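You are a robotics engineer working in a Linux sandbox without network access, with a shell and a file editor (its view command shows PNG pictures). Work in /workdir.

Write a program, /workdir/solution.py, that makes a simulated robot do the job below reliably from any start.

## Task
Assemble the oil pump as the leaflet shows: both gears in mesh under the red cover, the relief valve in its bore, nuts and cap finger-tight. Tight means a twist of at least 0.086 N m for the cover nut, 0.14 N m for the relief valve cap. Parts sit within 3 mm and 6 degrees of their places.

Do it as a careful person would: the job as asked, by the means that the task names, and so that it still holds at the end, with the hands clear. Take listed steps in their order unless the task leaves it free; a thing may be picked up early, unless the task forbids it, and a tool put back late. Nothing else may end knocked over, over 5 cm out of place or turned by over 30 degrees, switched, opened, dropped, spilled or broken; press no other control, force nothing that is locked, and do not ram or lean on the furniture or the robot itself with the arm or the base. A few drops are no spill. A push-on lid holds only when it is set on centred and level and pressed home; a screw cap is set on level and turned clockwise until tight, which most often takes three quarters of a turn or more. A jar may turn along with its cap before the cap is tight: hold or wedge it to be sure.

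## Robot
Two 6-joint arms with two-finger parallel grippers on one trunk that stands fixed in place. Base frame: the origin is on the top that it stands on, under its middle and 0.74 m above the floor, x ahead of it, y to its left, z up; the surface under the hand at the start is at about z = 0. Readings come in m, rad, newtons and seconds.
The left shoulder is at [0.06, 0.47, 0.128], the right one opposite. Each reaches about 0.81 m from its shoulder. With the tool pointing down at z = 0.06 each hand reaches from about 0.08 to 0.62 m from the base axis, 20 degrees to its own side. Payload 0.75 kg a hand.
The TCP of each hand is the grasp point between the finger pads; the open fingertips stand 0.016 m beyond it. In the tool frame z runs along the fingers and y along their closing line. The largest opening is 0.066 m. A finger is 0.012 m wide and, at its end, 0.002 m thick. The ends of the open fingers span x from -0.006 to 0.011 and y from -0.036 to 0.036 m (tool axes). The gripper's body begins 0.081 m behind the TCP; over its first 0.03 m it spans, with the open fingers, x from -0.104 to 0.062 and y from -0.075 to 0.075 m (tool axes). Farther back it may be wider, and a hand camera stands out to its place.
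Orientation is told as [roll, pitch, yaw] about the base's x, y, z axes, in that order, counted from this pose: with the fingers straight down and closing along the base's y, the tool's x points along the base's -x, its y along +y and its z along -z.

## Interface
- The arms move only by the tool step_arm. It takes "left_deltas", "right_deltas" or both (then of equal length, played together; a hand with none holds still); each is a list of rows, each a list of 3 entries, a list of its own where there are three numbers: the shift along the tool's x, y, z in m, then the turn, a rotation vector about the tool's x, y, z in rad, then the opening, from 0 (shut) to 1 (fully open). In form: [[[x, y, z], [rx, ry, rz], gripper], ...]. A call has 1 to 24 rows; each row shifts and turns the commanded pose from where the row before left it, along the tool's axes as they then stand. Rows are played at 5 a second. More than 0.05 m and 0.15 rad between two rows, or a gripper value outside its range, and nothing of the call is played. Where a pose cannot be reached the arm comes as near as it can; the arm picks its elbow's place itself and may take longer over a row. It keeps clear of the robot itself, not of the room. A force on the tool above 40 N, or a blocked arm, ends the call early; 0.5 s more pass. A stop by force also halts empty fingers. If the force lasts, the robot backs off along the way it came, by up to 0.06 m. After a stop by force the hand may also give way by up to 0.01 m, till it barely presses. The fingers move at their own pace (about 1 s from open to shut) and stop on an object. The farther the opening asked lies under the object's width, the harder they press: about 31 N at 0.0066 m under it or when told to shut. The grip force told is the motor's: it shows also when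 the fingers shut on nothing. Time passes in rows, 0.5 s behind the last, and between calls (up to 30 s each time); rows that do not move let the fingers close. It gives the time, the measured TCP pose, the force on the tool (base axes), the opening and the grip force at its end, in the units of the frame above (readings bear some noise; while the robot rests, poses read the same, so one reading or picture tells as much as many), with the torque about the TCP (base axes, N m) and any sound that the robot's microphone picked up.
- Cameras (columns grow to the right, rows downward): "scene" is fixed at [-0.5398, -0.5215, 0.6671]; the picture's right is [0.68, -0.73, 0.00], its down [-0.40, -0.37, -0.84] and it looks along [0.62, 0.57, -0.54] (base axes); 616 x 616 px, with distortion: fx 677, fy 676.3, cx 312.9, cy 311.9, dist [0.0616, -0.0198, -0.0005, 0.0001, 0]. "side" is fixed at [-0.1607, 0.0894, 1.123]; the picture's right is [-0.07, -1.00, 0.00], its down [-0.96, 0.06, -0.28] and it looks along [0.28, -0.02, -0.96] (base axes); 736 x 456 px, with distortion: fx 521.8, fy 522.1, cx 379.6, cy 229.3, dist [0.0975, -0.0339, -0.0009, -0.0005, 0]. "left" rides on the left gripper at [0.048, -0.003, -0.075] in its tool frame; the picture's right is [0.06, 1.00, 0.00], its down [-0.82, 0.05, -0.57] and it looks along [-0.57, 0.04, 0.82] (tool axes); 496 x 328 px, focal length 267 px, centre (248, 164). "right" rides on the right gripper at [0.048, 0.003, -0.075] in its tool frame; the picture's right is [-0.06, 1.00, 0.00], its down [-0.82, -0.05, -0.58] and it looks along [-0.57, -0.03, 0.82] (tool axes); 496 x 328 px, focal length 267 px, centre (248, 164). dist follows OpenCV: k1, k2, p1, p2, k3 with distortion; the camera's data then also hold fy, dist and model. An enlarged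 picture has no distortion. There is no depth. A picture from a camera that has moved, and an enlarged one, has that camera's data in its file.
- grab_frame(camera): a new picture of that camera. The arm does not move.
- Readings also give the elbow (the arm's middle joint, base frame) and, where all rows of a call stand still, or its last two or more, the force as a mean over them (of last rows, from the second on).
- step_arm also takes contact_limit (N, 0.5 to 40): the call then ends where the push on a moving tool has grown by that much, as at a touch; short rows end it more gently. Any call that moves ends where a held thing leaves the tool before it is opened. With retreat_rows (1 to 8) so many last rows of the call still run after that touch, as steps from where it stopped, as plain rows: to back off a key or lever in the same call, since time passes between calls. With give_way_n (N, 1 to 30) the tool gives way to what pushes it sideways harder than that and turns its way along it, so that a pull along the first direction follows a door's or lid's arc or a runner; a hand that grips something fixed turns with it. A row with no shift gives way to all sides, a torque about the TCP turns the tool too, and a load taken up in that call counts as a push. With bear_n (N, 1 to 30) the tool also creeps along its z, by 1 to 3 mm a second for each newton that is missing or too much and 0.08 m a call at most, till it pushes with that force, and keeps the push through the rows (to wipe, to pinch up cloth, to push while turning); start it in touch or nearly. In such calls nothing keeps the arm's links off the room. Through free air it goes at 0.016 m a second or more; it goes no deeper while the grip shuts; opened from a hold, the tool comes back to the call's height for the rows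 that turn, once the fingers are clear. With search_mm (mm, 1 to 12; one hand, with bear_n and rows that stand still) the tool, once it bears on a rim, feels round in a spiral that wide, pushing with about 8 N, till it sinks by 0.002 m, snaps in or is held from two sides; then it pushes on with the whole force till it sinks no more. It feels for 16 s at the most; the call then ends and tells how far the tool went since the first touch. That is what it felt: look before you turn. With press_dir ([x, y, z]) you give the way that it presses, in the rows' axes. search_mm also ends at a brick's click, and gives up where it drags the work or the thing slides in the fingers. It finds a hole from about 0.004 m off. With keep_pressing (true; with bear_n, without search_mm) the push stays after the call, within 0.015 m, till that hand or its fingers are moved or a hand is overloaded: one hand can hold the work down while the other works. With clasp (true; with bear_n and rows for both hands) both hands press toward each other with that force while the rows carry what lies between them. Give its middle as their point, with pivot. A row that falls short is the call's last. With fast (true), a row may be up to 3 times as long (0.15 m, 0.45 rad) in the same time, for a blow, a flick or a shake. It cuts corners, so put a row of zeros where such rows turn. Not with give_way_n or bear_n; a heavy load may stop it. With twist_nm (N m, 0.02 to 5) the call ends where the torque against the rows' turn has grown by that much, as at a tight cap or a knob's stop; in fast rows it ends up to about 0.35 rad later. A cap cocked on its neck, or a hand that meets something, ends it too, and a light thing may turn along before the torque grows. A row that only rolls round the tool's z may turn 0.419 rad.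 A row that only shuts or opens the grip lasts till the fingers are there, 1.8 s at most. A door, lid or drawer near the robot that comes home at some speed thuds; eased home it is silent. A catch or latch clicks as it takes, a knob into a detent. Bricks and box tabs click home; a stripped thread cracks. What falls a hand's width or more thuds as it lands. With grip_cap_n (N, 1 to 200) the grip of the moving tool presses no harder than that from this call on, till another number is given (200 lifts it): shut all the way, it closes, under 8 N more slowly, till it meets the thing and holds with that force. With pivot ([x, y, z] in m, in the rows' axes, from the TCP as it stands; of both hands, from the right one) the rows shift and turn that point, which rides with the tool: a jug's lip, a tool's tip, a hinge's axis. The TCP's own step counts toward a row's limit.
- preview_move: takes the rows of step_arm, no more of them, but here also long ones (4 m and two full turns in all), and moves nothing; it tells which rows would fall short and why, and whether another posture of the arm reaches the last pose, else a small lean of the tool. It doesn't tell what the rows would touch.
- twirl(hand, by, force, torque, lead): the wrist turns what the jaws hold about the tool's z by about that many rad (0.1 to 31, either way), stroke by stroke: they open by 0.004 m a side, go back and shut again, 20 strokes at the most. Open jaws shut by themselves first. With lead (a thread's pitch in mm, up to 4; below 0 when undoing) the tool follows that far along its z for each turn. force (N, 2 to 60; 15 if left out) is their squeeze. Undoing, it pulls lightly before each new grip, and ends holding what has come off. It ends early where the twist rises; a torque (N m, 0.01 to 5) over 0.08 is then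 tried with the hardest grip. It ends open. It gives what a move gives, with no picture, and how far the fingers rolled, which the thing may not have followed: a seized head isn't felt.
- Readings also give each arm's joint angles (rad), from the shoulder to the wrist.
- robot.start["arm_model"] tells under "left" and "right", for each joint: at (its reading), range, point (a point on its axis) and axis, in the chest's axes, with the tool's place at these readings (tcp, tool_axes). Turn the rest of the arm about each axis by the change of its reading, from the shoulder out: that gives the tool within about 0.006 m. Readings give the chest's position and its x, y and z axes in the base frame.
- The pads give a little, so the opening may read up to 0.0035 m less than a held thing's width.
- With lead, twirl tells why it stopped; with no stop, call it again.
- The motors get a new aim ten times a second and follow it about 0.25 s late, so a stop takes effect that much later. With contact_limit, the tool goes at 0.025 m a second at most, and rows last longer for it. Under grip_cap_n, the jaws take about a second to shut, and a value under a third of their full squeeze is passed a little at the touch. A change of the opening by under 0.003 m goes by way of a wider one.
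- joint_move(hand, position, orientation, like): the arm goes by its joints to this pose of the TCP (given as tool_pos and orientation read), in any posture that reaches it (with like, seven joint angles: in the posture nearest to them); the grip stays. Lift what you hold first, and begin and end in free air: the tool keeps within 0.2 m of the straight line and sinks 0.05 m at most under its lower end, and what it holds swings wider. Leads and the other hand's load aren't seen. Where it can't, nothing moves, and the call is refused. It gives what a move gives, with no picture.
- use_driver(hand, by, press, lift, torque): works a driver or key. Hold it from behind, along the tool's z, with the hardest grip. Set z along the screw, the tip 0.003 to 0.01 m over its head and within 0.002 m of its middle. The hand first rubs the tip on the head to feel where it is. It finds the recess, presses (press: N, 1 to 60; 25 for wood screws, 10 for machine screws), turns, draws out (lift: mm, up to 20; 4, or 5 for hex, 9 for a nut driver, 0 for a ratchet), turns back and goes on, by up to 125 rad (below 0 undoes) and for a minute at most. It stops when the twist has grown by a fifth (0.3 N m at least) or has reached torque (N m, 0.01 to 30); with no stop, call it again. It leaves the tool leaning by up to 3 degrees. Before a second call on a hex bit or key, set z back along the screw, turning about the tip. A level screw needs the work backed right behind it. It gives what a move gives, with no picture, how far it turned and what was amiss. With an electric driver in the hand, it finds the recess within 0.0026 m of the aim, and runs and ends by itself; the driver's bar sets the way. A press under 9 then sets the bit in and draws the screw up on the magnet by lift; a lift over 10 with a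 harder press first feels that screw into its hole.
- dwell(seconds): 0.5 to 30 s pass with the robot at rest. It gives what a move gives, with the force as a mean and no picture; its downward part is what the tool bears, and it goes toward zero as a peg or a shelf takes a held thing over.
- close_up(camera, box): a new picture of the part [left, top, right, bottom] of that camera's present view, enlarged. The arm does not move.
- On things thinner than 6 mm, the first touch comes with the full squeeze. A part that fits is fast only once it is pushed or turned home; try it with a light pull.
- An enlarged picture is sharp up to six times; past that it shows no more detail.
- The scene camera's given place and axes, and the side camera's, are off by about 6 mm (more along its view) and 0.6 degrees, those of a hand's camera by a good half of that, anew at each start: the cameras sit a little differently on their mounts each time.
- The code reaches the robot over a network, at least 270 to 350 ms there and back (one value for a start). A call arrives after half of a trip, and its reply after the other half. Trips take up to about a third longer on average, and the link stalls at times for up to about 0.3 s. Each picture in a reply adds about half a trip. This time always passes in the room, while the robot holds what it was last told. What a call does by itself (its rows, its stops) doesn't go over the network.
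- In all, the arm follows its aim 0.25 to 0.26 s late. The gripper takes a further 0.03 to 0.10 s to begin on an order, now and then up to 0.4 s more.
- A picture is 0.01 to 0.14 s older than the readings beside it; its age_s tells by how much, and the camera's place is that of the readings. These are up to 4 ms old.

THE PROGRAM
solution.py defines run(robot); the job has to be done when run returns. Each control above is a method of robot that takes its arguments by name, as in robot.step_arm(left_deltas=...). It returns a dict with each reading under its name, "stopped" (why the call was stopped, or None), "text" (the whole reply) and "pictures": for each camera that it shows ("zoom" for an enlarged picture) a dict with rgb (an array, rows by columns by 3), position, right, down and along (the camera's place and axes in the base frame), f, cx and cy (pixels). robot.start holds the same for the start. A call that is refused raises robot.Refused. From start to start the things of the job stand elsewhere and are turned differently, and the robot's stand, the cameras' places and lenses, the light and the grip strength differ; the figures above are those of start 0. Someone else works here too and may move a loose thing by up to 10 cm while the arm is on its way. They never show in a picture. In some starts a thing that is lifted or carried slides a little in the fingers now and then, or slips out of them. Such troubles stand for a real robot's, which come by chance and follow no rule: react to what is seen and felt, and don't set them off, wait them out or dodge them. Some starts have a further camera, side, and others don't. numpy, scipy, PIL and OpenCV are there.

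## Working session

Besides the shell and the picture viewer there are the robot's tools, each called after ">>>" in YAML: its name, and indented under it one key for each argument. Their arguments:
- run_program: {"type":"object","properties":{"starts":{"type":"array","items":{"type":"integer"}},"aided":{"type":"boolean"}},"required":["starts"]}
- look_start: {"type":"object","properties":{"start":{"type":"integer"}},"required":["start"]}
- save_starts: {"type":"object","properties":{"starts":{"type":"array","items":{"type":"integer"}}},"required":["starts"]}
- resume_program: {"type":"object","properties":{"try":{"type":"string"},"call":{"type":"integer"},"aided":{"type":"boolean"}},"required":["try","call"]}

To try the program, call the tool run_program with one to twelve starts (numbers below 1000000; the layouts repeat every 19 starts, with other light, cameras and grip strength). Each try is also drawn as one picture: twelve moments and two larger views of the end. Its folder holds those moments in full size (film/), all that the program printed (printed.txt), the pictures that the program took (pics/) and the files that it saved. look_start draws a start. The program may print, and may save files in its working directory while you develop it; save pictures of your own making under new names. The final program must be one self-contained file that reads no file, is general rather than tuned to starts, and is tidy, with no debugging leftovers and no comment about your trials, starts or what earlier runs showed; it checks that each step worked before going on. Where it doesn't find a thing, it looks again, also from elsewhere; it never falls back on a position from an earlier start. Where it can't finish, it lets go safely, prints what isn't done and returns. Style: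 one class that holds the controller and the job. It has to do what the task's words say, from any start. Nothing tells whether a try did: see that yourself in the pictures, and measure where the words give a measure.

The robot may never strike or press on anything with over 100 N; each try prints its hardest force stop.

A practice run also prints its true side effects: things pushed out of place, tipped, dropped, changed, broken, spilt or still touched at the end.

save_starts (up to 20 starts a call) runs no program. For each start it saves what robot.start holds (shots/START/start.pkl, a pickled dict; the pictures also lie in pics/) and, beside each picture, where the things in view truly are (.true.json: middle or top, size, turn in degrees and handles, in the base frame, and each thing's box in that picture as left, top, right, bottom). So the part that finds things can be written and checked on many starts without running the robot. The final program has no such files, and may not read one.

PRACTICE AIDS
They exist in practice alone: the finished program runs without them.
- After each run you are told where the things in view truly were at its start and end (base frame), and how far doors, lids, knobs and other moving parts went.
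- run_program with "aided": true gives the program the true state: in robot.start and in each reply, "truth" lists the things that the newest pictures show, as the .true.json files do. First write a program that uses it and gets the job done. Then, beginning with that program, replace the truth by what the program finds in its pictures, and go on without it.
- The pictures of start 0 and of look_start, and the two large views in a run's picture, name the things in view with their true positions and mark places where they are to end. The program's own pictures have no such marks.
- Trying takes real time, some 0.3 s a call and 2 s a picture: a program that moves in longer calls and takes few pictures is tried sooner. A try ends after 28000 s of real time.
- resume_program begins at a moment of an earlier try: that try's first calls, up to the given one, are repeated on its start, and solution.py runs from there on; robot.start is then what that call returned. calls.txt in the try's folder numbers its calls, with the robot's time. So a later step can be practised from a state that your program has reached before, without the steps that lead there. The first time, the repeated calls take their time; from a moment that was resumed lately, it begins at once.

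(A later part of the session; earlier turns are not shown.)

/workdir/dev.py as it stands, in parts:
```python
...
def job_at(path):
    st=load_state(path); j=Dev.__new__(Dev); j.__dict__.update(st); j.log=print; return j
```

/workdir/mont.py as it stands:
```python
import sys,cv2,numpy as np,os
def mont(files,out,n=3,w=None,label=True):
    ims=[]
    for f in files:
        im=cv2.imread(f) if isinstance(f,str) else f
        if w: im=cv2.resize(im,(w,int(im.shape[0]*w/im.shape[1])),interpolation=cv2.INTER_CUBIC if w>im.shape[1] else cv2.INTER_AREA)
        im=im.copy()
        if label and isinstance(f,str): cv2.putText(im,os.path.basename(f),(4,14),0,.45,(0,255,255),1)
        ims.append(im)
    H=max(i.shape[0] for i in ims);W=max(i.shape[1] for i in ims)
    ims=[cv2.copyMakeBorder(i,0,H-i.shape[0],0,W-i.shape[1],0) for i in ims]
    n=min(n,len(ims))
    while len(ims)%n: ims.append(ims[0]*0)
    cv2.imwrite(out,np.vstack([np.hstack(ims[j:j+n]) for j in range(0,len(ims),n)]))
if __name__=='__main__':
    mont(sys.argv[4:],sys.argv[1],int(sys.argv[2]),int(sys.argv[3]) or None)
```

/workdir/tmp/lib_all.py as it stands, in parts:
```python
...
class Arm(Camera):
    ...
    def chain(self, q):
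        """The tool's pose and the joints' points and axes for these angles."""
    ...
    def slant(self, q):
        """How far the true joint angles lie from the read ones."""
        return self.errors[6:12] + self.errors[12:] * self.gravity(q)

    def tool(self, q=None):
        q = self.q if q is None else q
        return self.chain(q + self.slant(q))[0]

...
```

```bash
cd /workdir && cat layouts.txt | head -40; cat t12.py; cat dev.py; cat ed.py; ls runs | tail -30; ls shots | tr '\n' ' '; cat ev.sh seg.sh tw.py
```

```text
== 0 ['scene', 'right', 'left', 'side'] [0.3957, 0.4705, 0.2042] [0.2967, -0.3978, 0.3194] [0.0001, 0.0001, 0.1279] [0.06, 0.47, 0.0] [0.06, -0.47, 0.0]
    scene [-0.5398 -0.5215  0.6671] [ 0.6157  0.5707 -0.5434] 677.0 (616, 616, 3)
    side [-0.1607  0.0894  1.123 ] [ 0.282  -0.0188 -0.9592] 521.8 (456, 736, 3)
    267.1 (328, 496, 3)
     cover nut [0.16, -0.221, 0.006] [0.019, 0.019, 0.011] 169.0 0
     cover nut [0.317, -0.23, 0.006] [0.019, 0.019, 0.011] -13.0 0
     drive gear [0.022, 0.153, 0.035] [0.041, 0.04, 0.07] -53.0 0
     duct tape [0.5, -0.45, 0.024] [0.115, 0.115, 0.048] -78.0 0
     idler gear [0.085, 0.231, 0.025] [0.041, 0.04, 0.05] 46.0 0
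     leaflet [0.423, 0.072, 0.133] [0.42, 0.193, 0.265] -98.0 0
     oil pump body [0.149, -0.045, 0.039] [0.128, 0.107, 0.077] 102.0 0
     pump cover [0.136, 0.121, 0.013] [0.116, 0.056, 0.026] -46.0 0
     relief plunger [0.048, -0.053, 0.018] [0.014, 0.014, 0.036] 72.0 0
     relief spring [0.148, -0.169, 0.014] [0.012, 0.012, 0.028] 110.0 0
     relief valve cap [0.047, -0.245, 0.017] [0.031, 0.027, 0.034] 1.0 0
== 1 ['scene', 'right', 'left', 'side'] [0.3973, 0.4699, 0.283] [0.3196, -0.3753, 0.2883] [-0.0001, -0.0001, 0.128] [0.06, 0.47, 0.0] [0.06, -0.47, 0.0]
    scene [-0.3953 -0.7623  0.3898] [ 0.6342  0.7206 -0.2802] 658.1 (616, 616, 3)
    side [-0.0074  0.0795  1.1513] [ 0.1127 -0.0061 -0.9936] 519.7 (456, 736, 3)
    267.1 (328, 496, 3)
     cover nut [0.231, -0.192, 0.006] [0.019, 0.019, 0.011] 90.0 0
     cover nut [0.27, -0.044, 0.006] [0.019, 0.019, 0.011] -165.0 0
     drive gear [0.123, 0.179, 0.035] [0.041, 0.04, 0.07] 133.0 0
     duct tape [0.5, -0.35, 0.024] [0.115, 0.115, 0.048] -78.0 0
     idler gear [0.328, 0.267, 0.025] [0.041, 0.04, 0.05] 109.0 0
     leaflet [0.416, -0.002, 0.133] [0.42, 0.193, 0.265] -96.0 0
     oil pump body [0.045, -0.3, 0.039] [0.128, 0.107, 0.077] -169.0 0
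     pump cover [0.147, 0.014, 0.013] [0.116, 0.056, 0.026] -90.0 0
     relief plunger [0.233, -0.04, 0.018] [0.014, 0.014, 0.036] 51.0 0
     relief spring [0.171, -0.253, 0.014] [0.012, 0.012, 0.028] 118.0 0
     relief valve cap [0.111, -0.117, 0.017] [0.031, 0.027, 0.034] -32.0 0
== 2 ['scene', 'right', 'left', 'side'] [0.2897, 0.0134, 0.2228] [0.3421, -0.2408, 0.2708] [0.0, -0.0002, 0.128] [0.06, 0.47, 0.0] [0.06, -0.47, 0.0]
    scene [-0.549  -0.8472  0.9262] [ 0.5265  0.6014 -0.6009] 823.1 (616, 616, 3)
    side [-0.2079 -0.1703  1.0352] [ 0.2984  0.0657 -0.9522] 601.2 (456, 736, 3)
    267.1 (328, 496, 3)
     cover nut [0.05, -0.102, 0.006] [0.019, 0.019, 0.011] 62.0 0
     cover nut [0.067, -0.255, 0.006] [0.019, 0.019, 0.011] -72.0 0
     drive gear [0.118, -0.195, 0.035] [0.041, 0.04, 0.07] -60.0 0
     duct tape [0.5, -0.45, 0.024] [0.115, 0.115, 0.048] -78.0 0
     idler gear [0.182, 0.279, 0.025] [0.041, 0.04, 0.05] -37.0 0
     leaflet [0.44, -0.085, 0.133] [0.42, 0.193, 0.265] -92.0 0
from dev import *
exec(open('dbg.py').read()); os.chdir('tmp/w0')
class R: pass
def layout(s):
    r=R(); r.start=pickle.load(open(f'/workdir/shots/{s}/start.pkl','rb')); j=Dev(r); d={}
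    for c in('side','scene'):
        for t in json.load(open(f'/workdir/shots/{s}/pics/000_{c}.true.json'))['things']:
            if t['name'] in NAMES: d[(t['name'],tuple(t['centre']))]=t
    for t in d.values():
        p=next(p for p in j.bench.parts if p.T is None and p.kind==NAMES[t['name']]); p.T=true_pose(t)
        if t['tilt']: p.T=upright(*p.T[:2,3])@p.resting({46:44}.get(t['tilt'],t['tilt']),{8:2.6,10:-1.6,15:-1.5,17:1.5}[s])
    p=undist(r.start['pictures']['side']); j.bench.set_fixture('leaflet',apply(find_leaflet(View(p,camera_pose(p))).T,LEAFLET_POINTS),7)
    return j
if __name__=='__main__':
  for s in list(range(19))[int(sys.argv[1])::2]:
    j=layout(s); out=[]; t0=time.time()
    for kind,seat,engage in STEPS:
        part=next(p for p in j.bench.parts if p.kind==kind and p not in j.fitted); o=kind[:3]+':'
        try:
          for n in range(4):
            seats=j.seats_for(kind,seat); a,g=j.choose_grip(part,seats,engage+27); gs=[Grip(g.G,g.width)]
            c0=j.bench.pose_cost(a,part.T@g.G,g.wide,j.bench.obstacles([part]),backed(part.T@g.G,35))
            c,_,_,T=j.bench.cheapest(part,[a],gs,None,seats if g.G[2,2]<-.9 else [],engage+20)
            o+=a.name[0].upper()+('/%d'%round(180-tilt_of(g.G)/DEG) if g.G[2,2]>-.999 else '')
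            if T is not None: o+='(%d,%d)'%(c0,c); break
            for tilt in RESTS.get(kind,[0]):
                c,_,_,T=j.bench.cheapest(part,[a],gs,None,j.bench.free_spots(part,tilt),35)
                if T is not None: break
            part.T=T; o+='>%d,%d,%d>'%(*T[:2,3],tilt)
          part.T=T; part.seat=inv(j.body.T)@T; j.fitted.append(part)
          if kind in THREADS: _,a,T,st=j.bench.sweep(part,part.T[:3,3],j.bench.obstacles([part])); o+="NOTURN" if a is None else a.name[0]+'%d'%round(st/DEG)
        except Setback as e: o+=' FAIL '+str(e); part.seat=seat; part.T=j.body.T@seat; j.fitted.append(part)
        out.append(o)
    print(s,round(time.time()-t0),*out,flush=True)
import glob,pickle,os,sys,json,time
src=''.join(open(f).read() for f in sorted(glob.glob('/workdir/src/[a-y]_*.py')))
open('/workdir/tmp/lib_all.py','w').write(src)
exec(compile(src,'/workdir/tmp/lib_all.py','exec'))
from mont import mont
np.set_printoptions(precision=2,suppress=True,linewidth=170)
NAMES={'oil pump body':'body','drive gear':'drive','idler gear':'idler','pump cover':'cover','cover nut':'nut','relief plunger':'plunger','relief spring':'spring','relief valve cap':'cap'}
def true_pose(t):
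    k=NAMES[t['name']]; c=np.array(t['centre'])*1000
    T=upright(c[0],c[1],t['foot_top_z'][0]*1000,t['yaw']*DEG)
    if k=='body': T=T@pose((0,-11.5,0))
    return T
def draw(view,items,crop=None,out=500,gain=1.0):
    im=np.clip(view.rgb[:,:,::-1]*gain,0,255).astype('u1')
    px=[view.outline(s,T)[2] for s,T in items]
    l,t,r,b=0,0,im.shape[1],im.shape[0]
    if crop and len(px[0]):
        l,t=np.maximum(px[0].min(0)-crop,0).astype(int); r,b=np.minimum(px[0].max(0)+crop,view.size).astype(int)
    k=out/max(r-l,b-t)
    im=cv2.resize(im[t:b,l:r],None,fx=k,fy=k,interpolation=cv2.INTER_CUBIC)
    for p,c in zip(px,[(0,255,0),(255,0,255),(0,255,255),(255,255,0),(0,128,255)]*9):
        for u,v in (p+0.5-(l,t))*k-0.5: cv2.circle(im,(int(round(u*16)),int(round(v*16))),10,c,-1,cv2.LINE_AA,4)
    return im
def last(start=None):
    return sorted(glob.glob('/workdir/runs/*'+(f'_start{start}' if start is not None else '')))[-1]
def undist(p):
    if 'dist' not in p: return p
    K=np.array([[p['f'],0,p['cx']-.5],[0,p['fy'],p['cy']-.5],[0,0,1]]); K2=K.copy(); K2[1,1]=p['f']
    q=dict(p); q['rgb']=cv2.undistort(p['rgb'],K,p['dist'],None,K2); return q
def load_state(path):
    import gzip,types
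    exec(open('/workdir/dbg.py').read(),globals())
    m=types.ModuleType('x'); m.__dict__.update(globals()); sys.modules['<run_path>']=sys.modules['solution']=m
    return pickle.load(gzip.open(path))
def pic(d,n):
    k=[int(l.split()[0]) for l in open(d+'/calls.txt') if 'close_up' in l].index(n); n=sorted(int(os.path.basename(f).split('_')[0]) for f in glob.glob(d+'/pics/*_zoom.png'))[k]
    p=json.load(open(f'{d}/pics/{n:03d}_zoom.json')); p['rgb']=cv2.imread(f'{d}/pics/{n:03d}_zoom.png')[:,:,::-1]; return p
def job_at(path):
    st=load_state(path); j=Dev.__new__(Dev); j.__dict__.update(st); j.log=print; return j
def sub(path,*pairs):
    path='/workdir/src/'+path if '/' not in path else path
    s=open(path).read()
    for a,b in zip(pairs[::2],pairs[1::2]):
        if a not in s: print('MISSING in',path,':',a[:70]); continue
        s=s.replace(a,b)
    open(path,'w').write(s)
020_start3
021_start3
022_start0
022_start3
023_start1
023_start3
024_start1
024_start10
024_start11
024_start12
024_start13
024_start14
024_start15
024_start3
024_start4
024_start7
024_start8
024_start9
025_start0
025_start1
025_start10
025_start11
025_start14
025_start16
025_start2
025_start2003
025_start3
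025_start333333
025_start5
025_start8
0 1 10 100000 1001 11 12 12345 13 14 15 1502 16 17 18 19 2 2003 250001 3 31337 333333 4 40 4242 5 500000 54321 6 65 654321 7 7777 777777 8 818 9 900001 99999 999999 # events of a batch
for d in runs/$1_*; do echo "== $d $(grep -m1 ' force' $d/log.txt | cut -d' ' -f5) $(tail -1 $d/printed.txt | cut -c1-60) $(grep 'STATE end' $d/log.txt | cut -d' ' -f1)"; grep "SETBACK\|lost_\|HIDDEN\|DRAG" $d/log.txt | cut -c1-120 | head -${2:-10}; done
# seg.sh RUN_DIR from to
awk -F: -v a=$2 -v b=$3 '$1>=a && $1<=b' runs/$1/log.txt | grep -v "${4:-TRUE \(drive\|idler\|cover\)\|settle\|#[0-9]* onbody}" | sed 's/  */ /g' | cut -c1-140 | awk '/inch/{printf "%s(%s) ", $3,$5; next}{print}' | cut -c1-700 | head -${5:-70}
import sys,glob
for d in sorted(glob.glob('runs/%s_*'%sys.argv[1])):
    I=[];z=''
    for l in open(d+'/log.txt'):
        p=l.split()
        if ' inch ' in l: I.append((float(p[2]),float(p[4]),float(p[8])))
        if ' on body ' in l: z=l[l.index('[')+1:].split()[2]
        if 'DONE nut' in l or 'DONE cap' in l:
            print(d[9:],p[3],'at %.2f'%I[-1][0],[round(i[1]*100) for i in I[-8:]],'gap+%.1f'%(I[-1][2]-I[0][2]),'z',z); I=[]
```

```bash
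cd /workdir && ls shots/14 shots/14/pics; python3 mont.py tmp/m.png 3 616 shots/14/pics/*scene.png shots/8/pics/*scene.png shots/1/pics/*scene.png shots/16/pics/*scene.png shots/4/pics/*scene.png shots/17/pics/*scene.png
```

```text
shots/14:
pics
start.pkl

shots/14/pics:
000_left.json
000_left.png
000_left.true.json
000_right.json
000_right.png
000_right.true.json
000_scene.json
000_scene.png
000_scene.true.json
000_side.json
000_side.png
000_side.true.json
```

View /workdir/tmp/m.png

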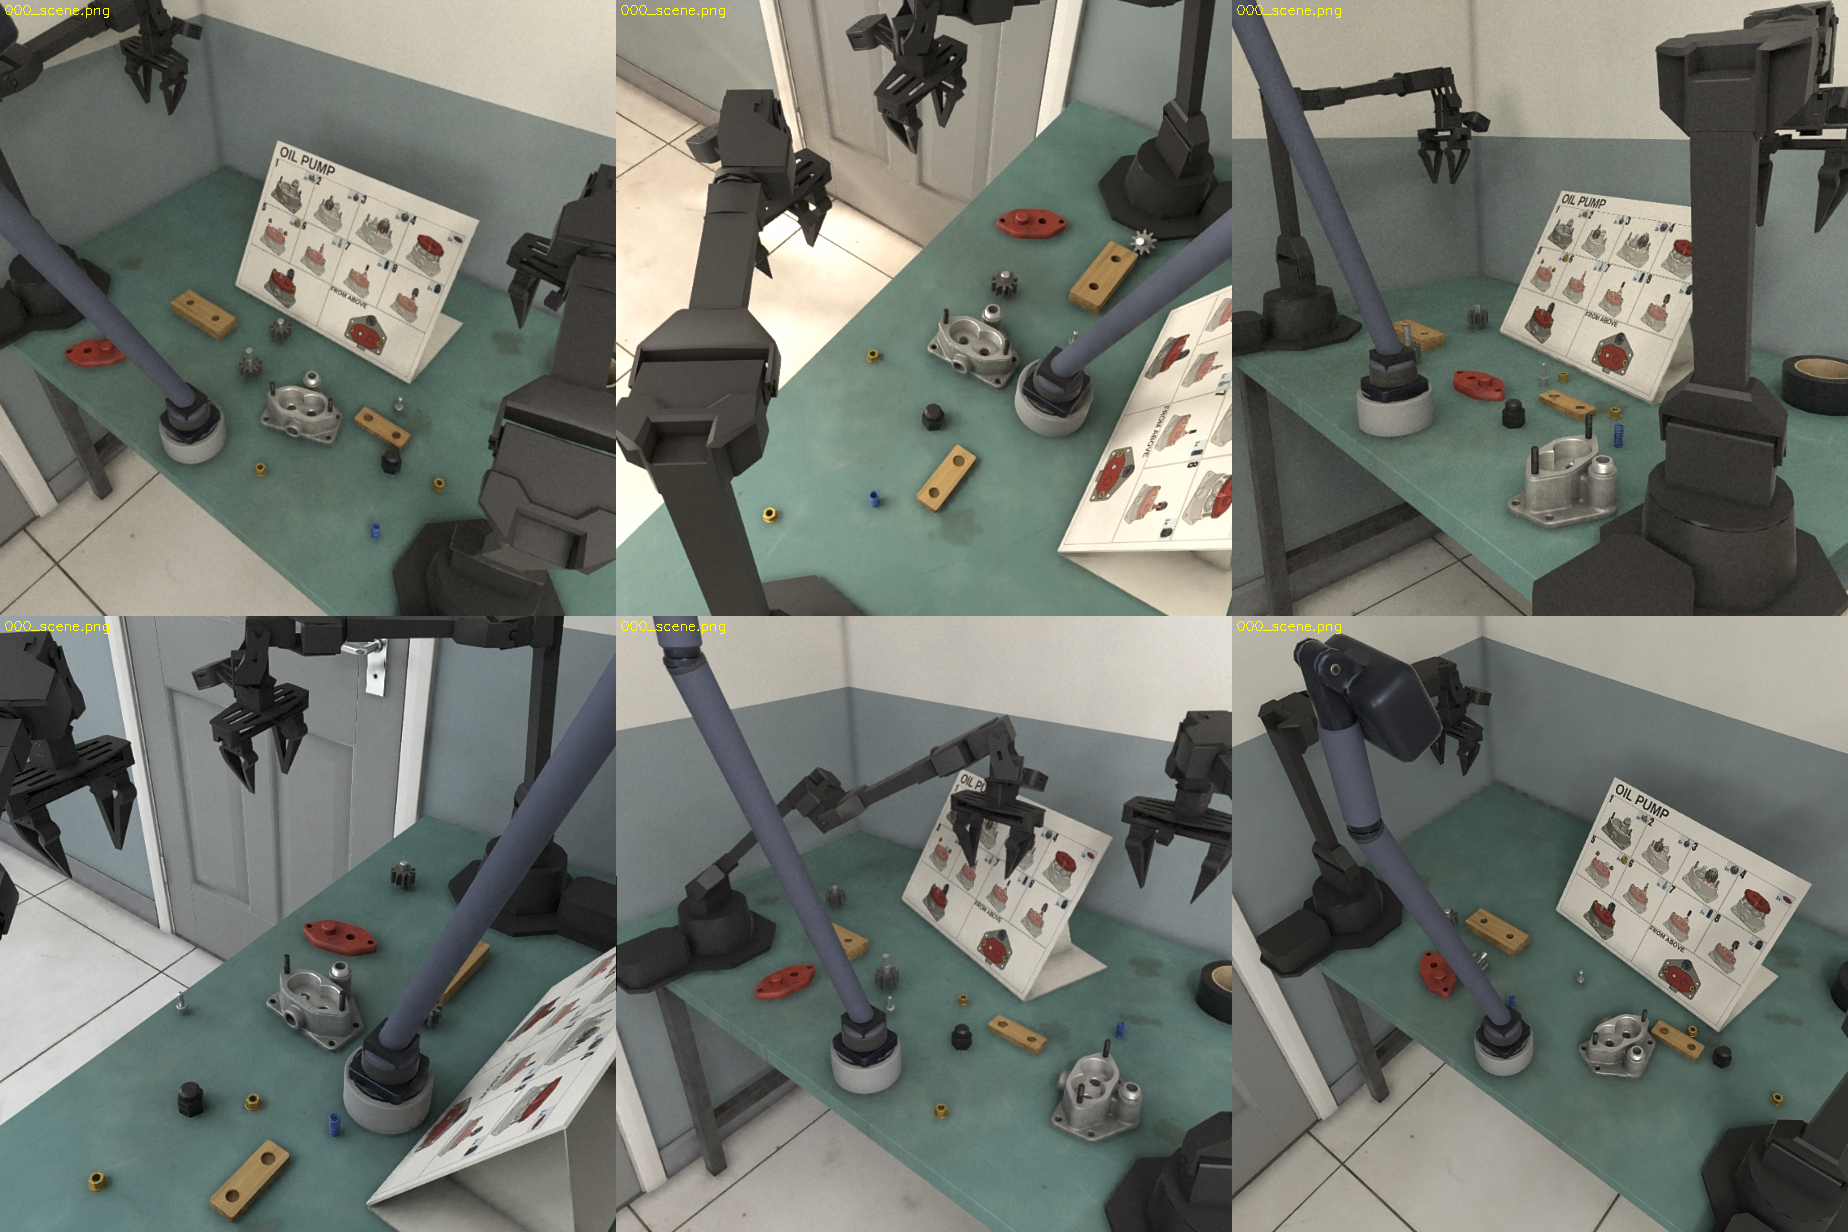

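```bash
cd /workdir && cat exp11.py; cat t19.py; ls runs/025_start14 runs/025_start14/pics; cat runs/025_start14/log.txt | head
```

```text
def run(robot):
    j=Dev(robot); out=[]
    j.place_leaflet(25)
    for a in j.arms: j.find_fingers(a); j.park(a)
    for a in j.arms:
        v=j.close_up(a,np.eye(4),WHOLE_VIEW); out.append((v.rgb,v.f,v.centre,v.T,a.tool()))
    pickle.dump(out,open('parked.pkl','wb'))
from dev import *
F=[]
for d in sorted(glob.glob('runs/025_*')):
    o=[]
    for side,(rgb,f,c,T,tool) in zip((1,-1),pickle.load(open(d+'/parked.pkl','rb'))):
        v=View(dict(rgb=rgb,f=f,cx=c[0]+.5,cy=c[1]+.5),T,Arm.solids(None,tool,66)[:4]); o+=bench_end(v,side)
        F.append(f'tmp/{d[14:]}_{side}.png'); cv2.imwrite(F[-1],rgb[:,:,::-1])
    print(d,np.array(o))
mont('tmp/m.png',6,260,F) if 0 else os.system('python3 mont.py tmp/m.png 6 260 '+' '.join(F))
runs/025_start14:
calls.txt
film
film.png
log.txt
parked.pkl
pics
printed.txt
solution.py

runs/025_start14/pics:
000_left.json
000_left.png
000_right.json
000_right.png
000_scene.json
000_scene.png
000_side.json
000_side.png
001_zoom.json
001_zoom.png
007_zoom.json
007_zoom.png
008_zoom.json
008_zoom.png
1:0/3     TRUE body [ 133.13 -112.74    0.  ] -71.0 0
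1:0/3     TRUE drive [149.  16.   0.] 153.0 0
1:0/3     TRUE idler [252.  35.   0.] 119.0 0
1:0/3     TRUE cover [ 13. 268.   0.] -47.0 0
1:0/3     TRUE plunger [ 249. -228.    0.] 92.0 0
1:0/3     TRUE spring [  47. -320.    0.] 60.0 0
1:0/3     TRUE nut [ 170. -350.    0.] -70.0 0
1:0/3     TRUE nut [  21. -124.    0.] -176.0 0
1:0/3     TRUE cap [ 153. -276.    0.] 54.0 0
1:0/3 LEAFLET side 0.896 [395.24   4.44  -1.81] -89.442
```

```bash
cd /workdir && python3 t19.py; cat t18.py | head -30; grep "scene \[" layouts.txt | cut -c1-40 | tr '\n' ' '; grep "duct" layouts.txt | cut -c1-40 | tr '\n' ' '
```

```text
runs/025_start0 [585.     0.09 605.     0.29]
runs/025_start1 [695.     0.09 530.     0.32]
runs/025_start10 [605.     0.09 585.     0.08]
runs/025_start11 [565.     0.09 650.     0.14]
runs/025_start14 [560.     0.08 645.     0.29]
runs/025_start16 [715.  nan 715.  nan]
runs/025_start2 [570.     0.07 625.     0.3 ]
runs/025_start2003 [715.    -0.02 715.    -0.02]
runs/025_start3 [695.     0.11 525.     0.31]
runs/025_start333333 [715.  nan 715.  nan]
runs/025_start5 [655.     0.09 540.     0.3 ]
runs/025_start8 [715.  nan 715.  nan]
from dev import *
import re
for d in sys.argv[1:]:
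    st=load_state(max(glob.glob(d+'/state_*'),key=lambda f:int(re.findall(r'_(\d+)\.pkl',f)[0])))
    t={int(l.split()[0]):float(l.split()[1]) for l in open(d+'/calls.txt')}
    M=st['moves']; A=[];b=[]
    for l in open(d+'/log.txt'):
        if ' lower ' in l:
            tt=t[int(l.split(':')[0])]; m=min(M,key=lambda m:abs(m[1]-tt))
            if abs(m[1]-tt)>0.5: continue
            F=np.array(eval(l[l.rindex('['):])); arm=[a for a in st['arms'] if a.name==m[0]][0]
            T,p,ax=arm.chain(m[4]); J=np.c_[np.cross(ax,T[:3,3]-p)/1000,ax]; Ji=np.linalg.inv(J)[:3]
            side=m[0]=='left'
            A.append(np.c_[-Ji*(m[5]-m[4]),(Ji*m[8])[:,1:3],Ji*side,Ji*(1-side)]); b.append(F)
    A=np.vstack(A); b=np.concatenate(b); x=np.linalg.solve(A.T@A+1e-7*np.eye(20),A.T@b); print(d,len(b)//3,x[:8],'rms',(A@x-b).std(),b.std())
    scene [-0.5398 -0.5215  0.6671] [ 0.     scene [-0.3953 -0.7623  0.3898] [ 0.     scene [-0.549  -0.8472  0.9262] [ 0.     scene [0.0754 0.5767 0.93  ] [ 0.028     scene [-0.4534 -0.5119  0.645 ] [ 0.     scene [-0.245  -0.6701  0.6354] [ 0.     scene [-0.3605 -0.8947  1.1063] [ 0.     scene [-0.2132 -0.3695  0.8724] [ 0.     scene [-0.1442  0.4679  0.8314] [ 0.     scene [-0.3318 -0.5682  0.7758] [ 0.     scene [-0.2018 -0.6672  0.8412] [ 0.     scene [-0.3896 -0.4319  0.8202] [ 0.     scene [-0.1868 -0.3871  0.8871] [ 0.     scene [-0.1937 -0.4731  0.9527] [ 0.     scene [-0.328  -0.5066  0.8246] [ 0.     scene [-0.2667 -0.6836  1.0711] [ 0.     scene [-0.261   0.4616  0.652 ] [ 0.     scene [-0.4116 -0.3933  0.9057] [ 0.     scene [-0.2426 -0.5314  0.7572] [ 0.     scene [-0.8045 -0.8693  0.4288] [ 0.      duct tape [0.5, -0.45, 0.024] [0.11      duct tape [0.5, -0.35, 0.024] [0.11      duct tape [0.5, -0.45, 0.024] [0.11      duct tape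 [0.5, -0.35, 0.024] [0.11      duct tape [0.5, -0.35, 0.024] [0.11      duct tape [0.5, -0.35, 0.024] [0.11      duct tape [0.5, -0.45, 0.024] [0.11      duct tape [0.5, -0.35, 0.024] [0.11      duct tape [0.5, -0.35, 0.024] [0.11      duct tape [0.5, -0.4, 0.024] [0.115      duct tape [0.5, -0.45, 0.024] [0.11      duct tape [0.5, -0.35, 0.024] [0.11      duct tape [0.5, -0.45, 0.024] [0.11      duct tape [0.5, -0.45, 0.024] [0.11      duct tape [0.5, -0.35, 0.024] [0.11      duct tape [0.5, -0.45, 0.024] [0.11      duct tape [0.5, -0.35, 0.024] [0.11      duct tape [0.5, -0.45, 0.024] [0.11 
numpy/_core/fromnumeric.py:3860: RuntimeWarning: Mean of empty slice.
  return _methods._mean(a, axis=axis, dtype=dtype,
numpy/_core/_methods.py:144: RuntimeWarning: invalid value encountered in scalar divide
  ret = ret.dtype.type(ret / rcount)
```

```bash
cd /workdir && grep -n "SETBACK" runs/024_start14/log.txt | head -5; grep -B6 -m1 SETBACK runs/024_start14/log.txt | cut -c1-160; ls runs/024_start14 | grep state; cat > t20.py <<'E'
from dev import *
import re
d='runs/024_start14'
j=job_at(max(glob.glob(d+'/state_*'),key=lambda f:int(re.findall(r'_(\d+)\.pkl',f)[0])))
a=j.arms[0]; print(a.q,a.slant(a.q),a.chain(a.q)[1][2],a.chain(a.q+a.slant(a.q))[1][2],a.tool()[:3,3],a.zero,a.points,a.axes)
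E
python3 t20.py; ls runs/024_start14/film
```

```text
141:109:214/341 SETBACK the left arm was stopped: stopped in row 19 (left hand): the arm was blocked; the commanded pose is now the measured one
143:111:217/343 SETBACK the left arm was stopped: stopped in row 4 (left hand): the arm was blocked (upper arm on something outside); the commanded pose is now the measured one
145:113:220/346 SETBACK the left arm was stopped: stopped in row 3 (left hand): the arm was blocked (upper arm on something outside); the commanded pose is now the measured one
147:115:223/348 SETBACK the left arm was stopped: stopped in row 4 (left hand): the arm was blocked (upper arm on something outside); the commanded pose is now the measured one
149:117:226/350 SETBACK the left arm was stopped: stopped in row 4 (left hand): the arm was blocked; the commanded pose is now the measured one
107:201/331 #47 onbody_idler share 0.7 556 T [ 139.95 -128.19   12.2 ] yaw 22.1 tilt 0.3 lm None
107:201/331 STATE DONE idler cpu 54.299
107:201/331 left [-0.8   1.76  1.62  0.07 -0.17 -0.28] [ 0.93  0.95 -0.31 -3.44 -0.12  0.21  0.   -0.06 -0.02 -0.02  0.01  0.  ] [ 1.39 -2.12 -2.84 -0.7  -1.89 
107:201/331 right [-0.61  2.38  4.2   0.26  0.08  0.07] [-0.79 -0.32  0.78  2.15 -0.42  0.02  0.    0.03 -0.16 -0.04  0.06  0.  ] [-0.73  5.54 -2.11  0.25  0.58
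107:201/335 PLAN cover 118.8 left 27.5 True
108:210/339 travel right 4 [ 330. -470.  170.] [ 1.55  0.69  1.24  0.02 -0.05  0.09]
109:214/341 SETBACK the left arm was stopped: stopped in row 19 (left hand): the arm was blocked; the commanded pose is now the measured one
state_107.pkl.gz
state_135.pkl.gz
state_45.pkl.gz
state_77.pkl.gz
[ 2.   -0.41  2.54 -0.23  1.04 -0.58] [ 0.02  0.01 -0.01 -0.06 -0.    0.  ] [ 86.99 529.52 426.85] [ 86.09 525.15 427.76] [ 22.18 276.9   74.17] [ 0.   -0.05  1.44 -0.    1.77  0.  ] [[ 60.  470.   80. ]
 [ 60.  470.  128. ]
 [104.2 469.9 430.7]
 [300.8 469.4 467.5]
 [399.1 469.2 485.9]
 [397.7 469.4 381.2]] [[ 0.    0.   -1.  ]
 [ 0.    1.    0.  ]
 [ 0.    1.    0.  ]
 [-0.98  0.   -0.18]
 [ 0.    1.    0.  ]
 [ 0.01 -0.    1.  ]]
00_0s.png
01_17s.png
02_36s.png
03_48s.png
04_74s.png
05_99s.png
06_121s.png
07_143s.png
08_172s.png
09_192s.png
10_226s.png
11_258s.png
```

```bash
cd /workdir && python3 mont.py tmp/m.png 2 700 runs/024_start14/film/11_258s.png shots/14/pics/000_side.png
```

```text
(no output)
```

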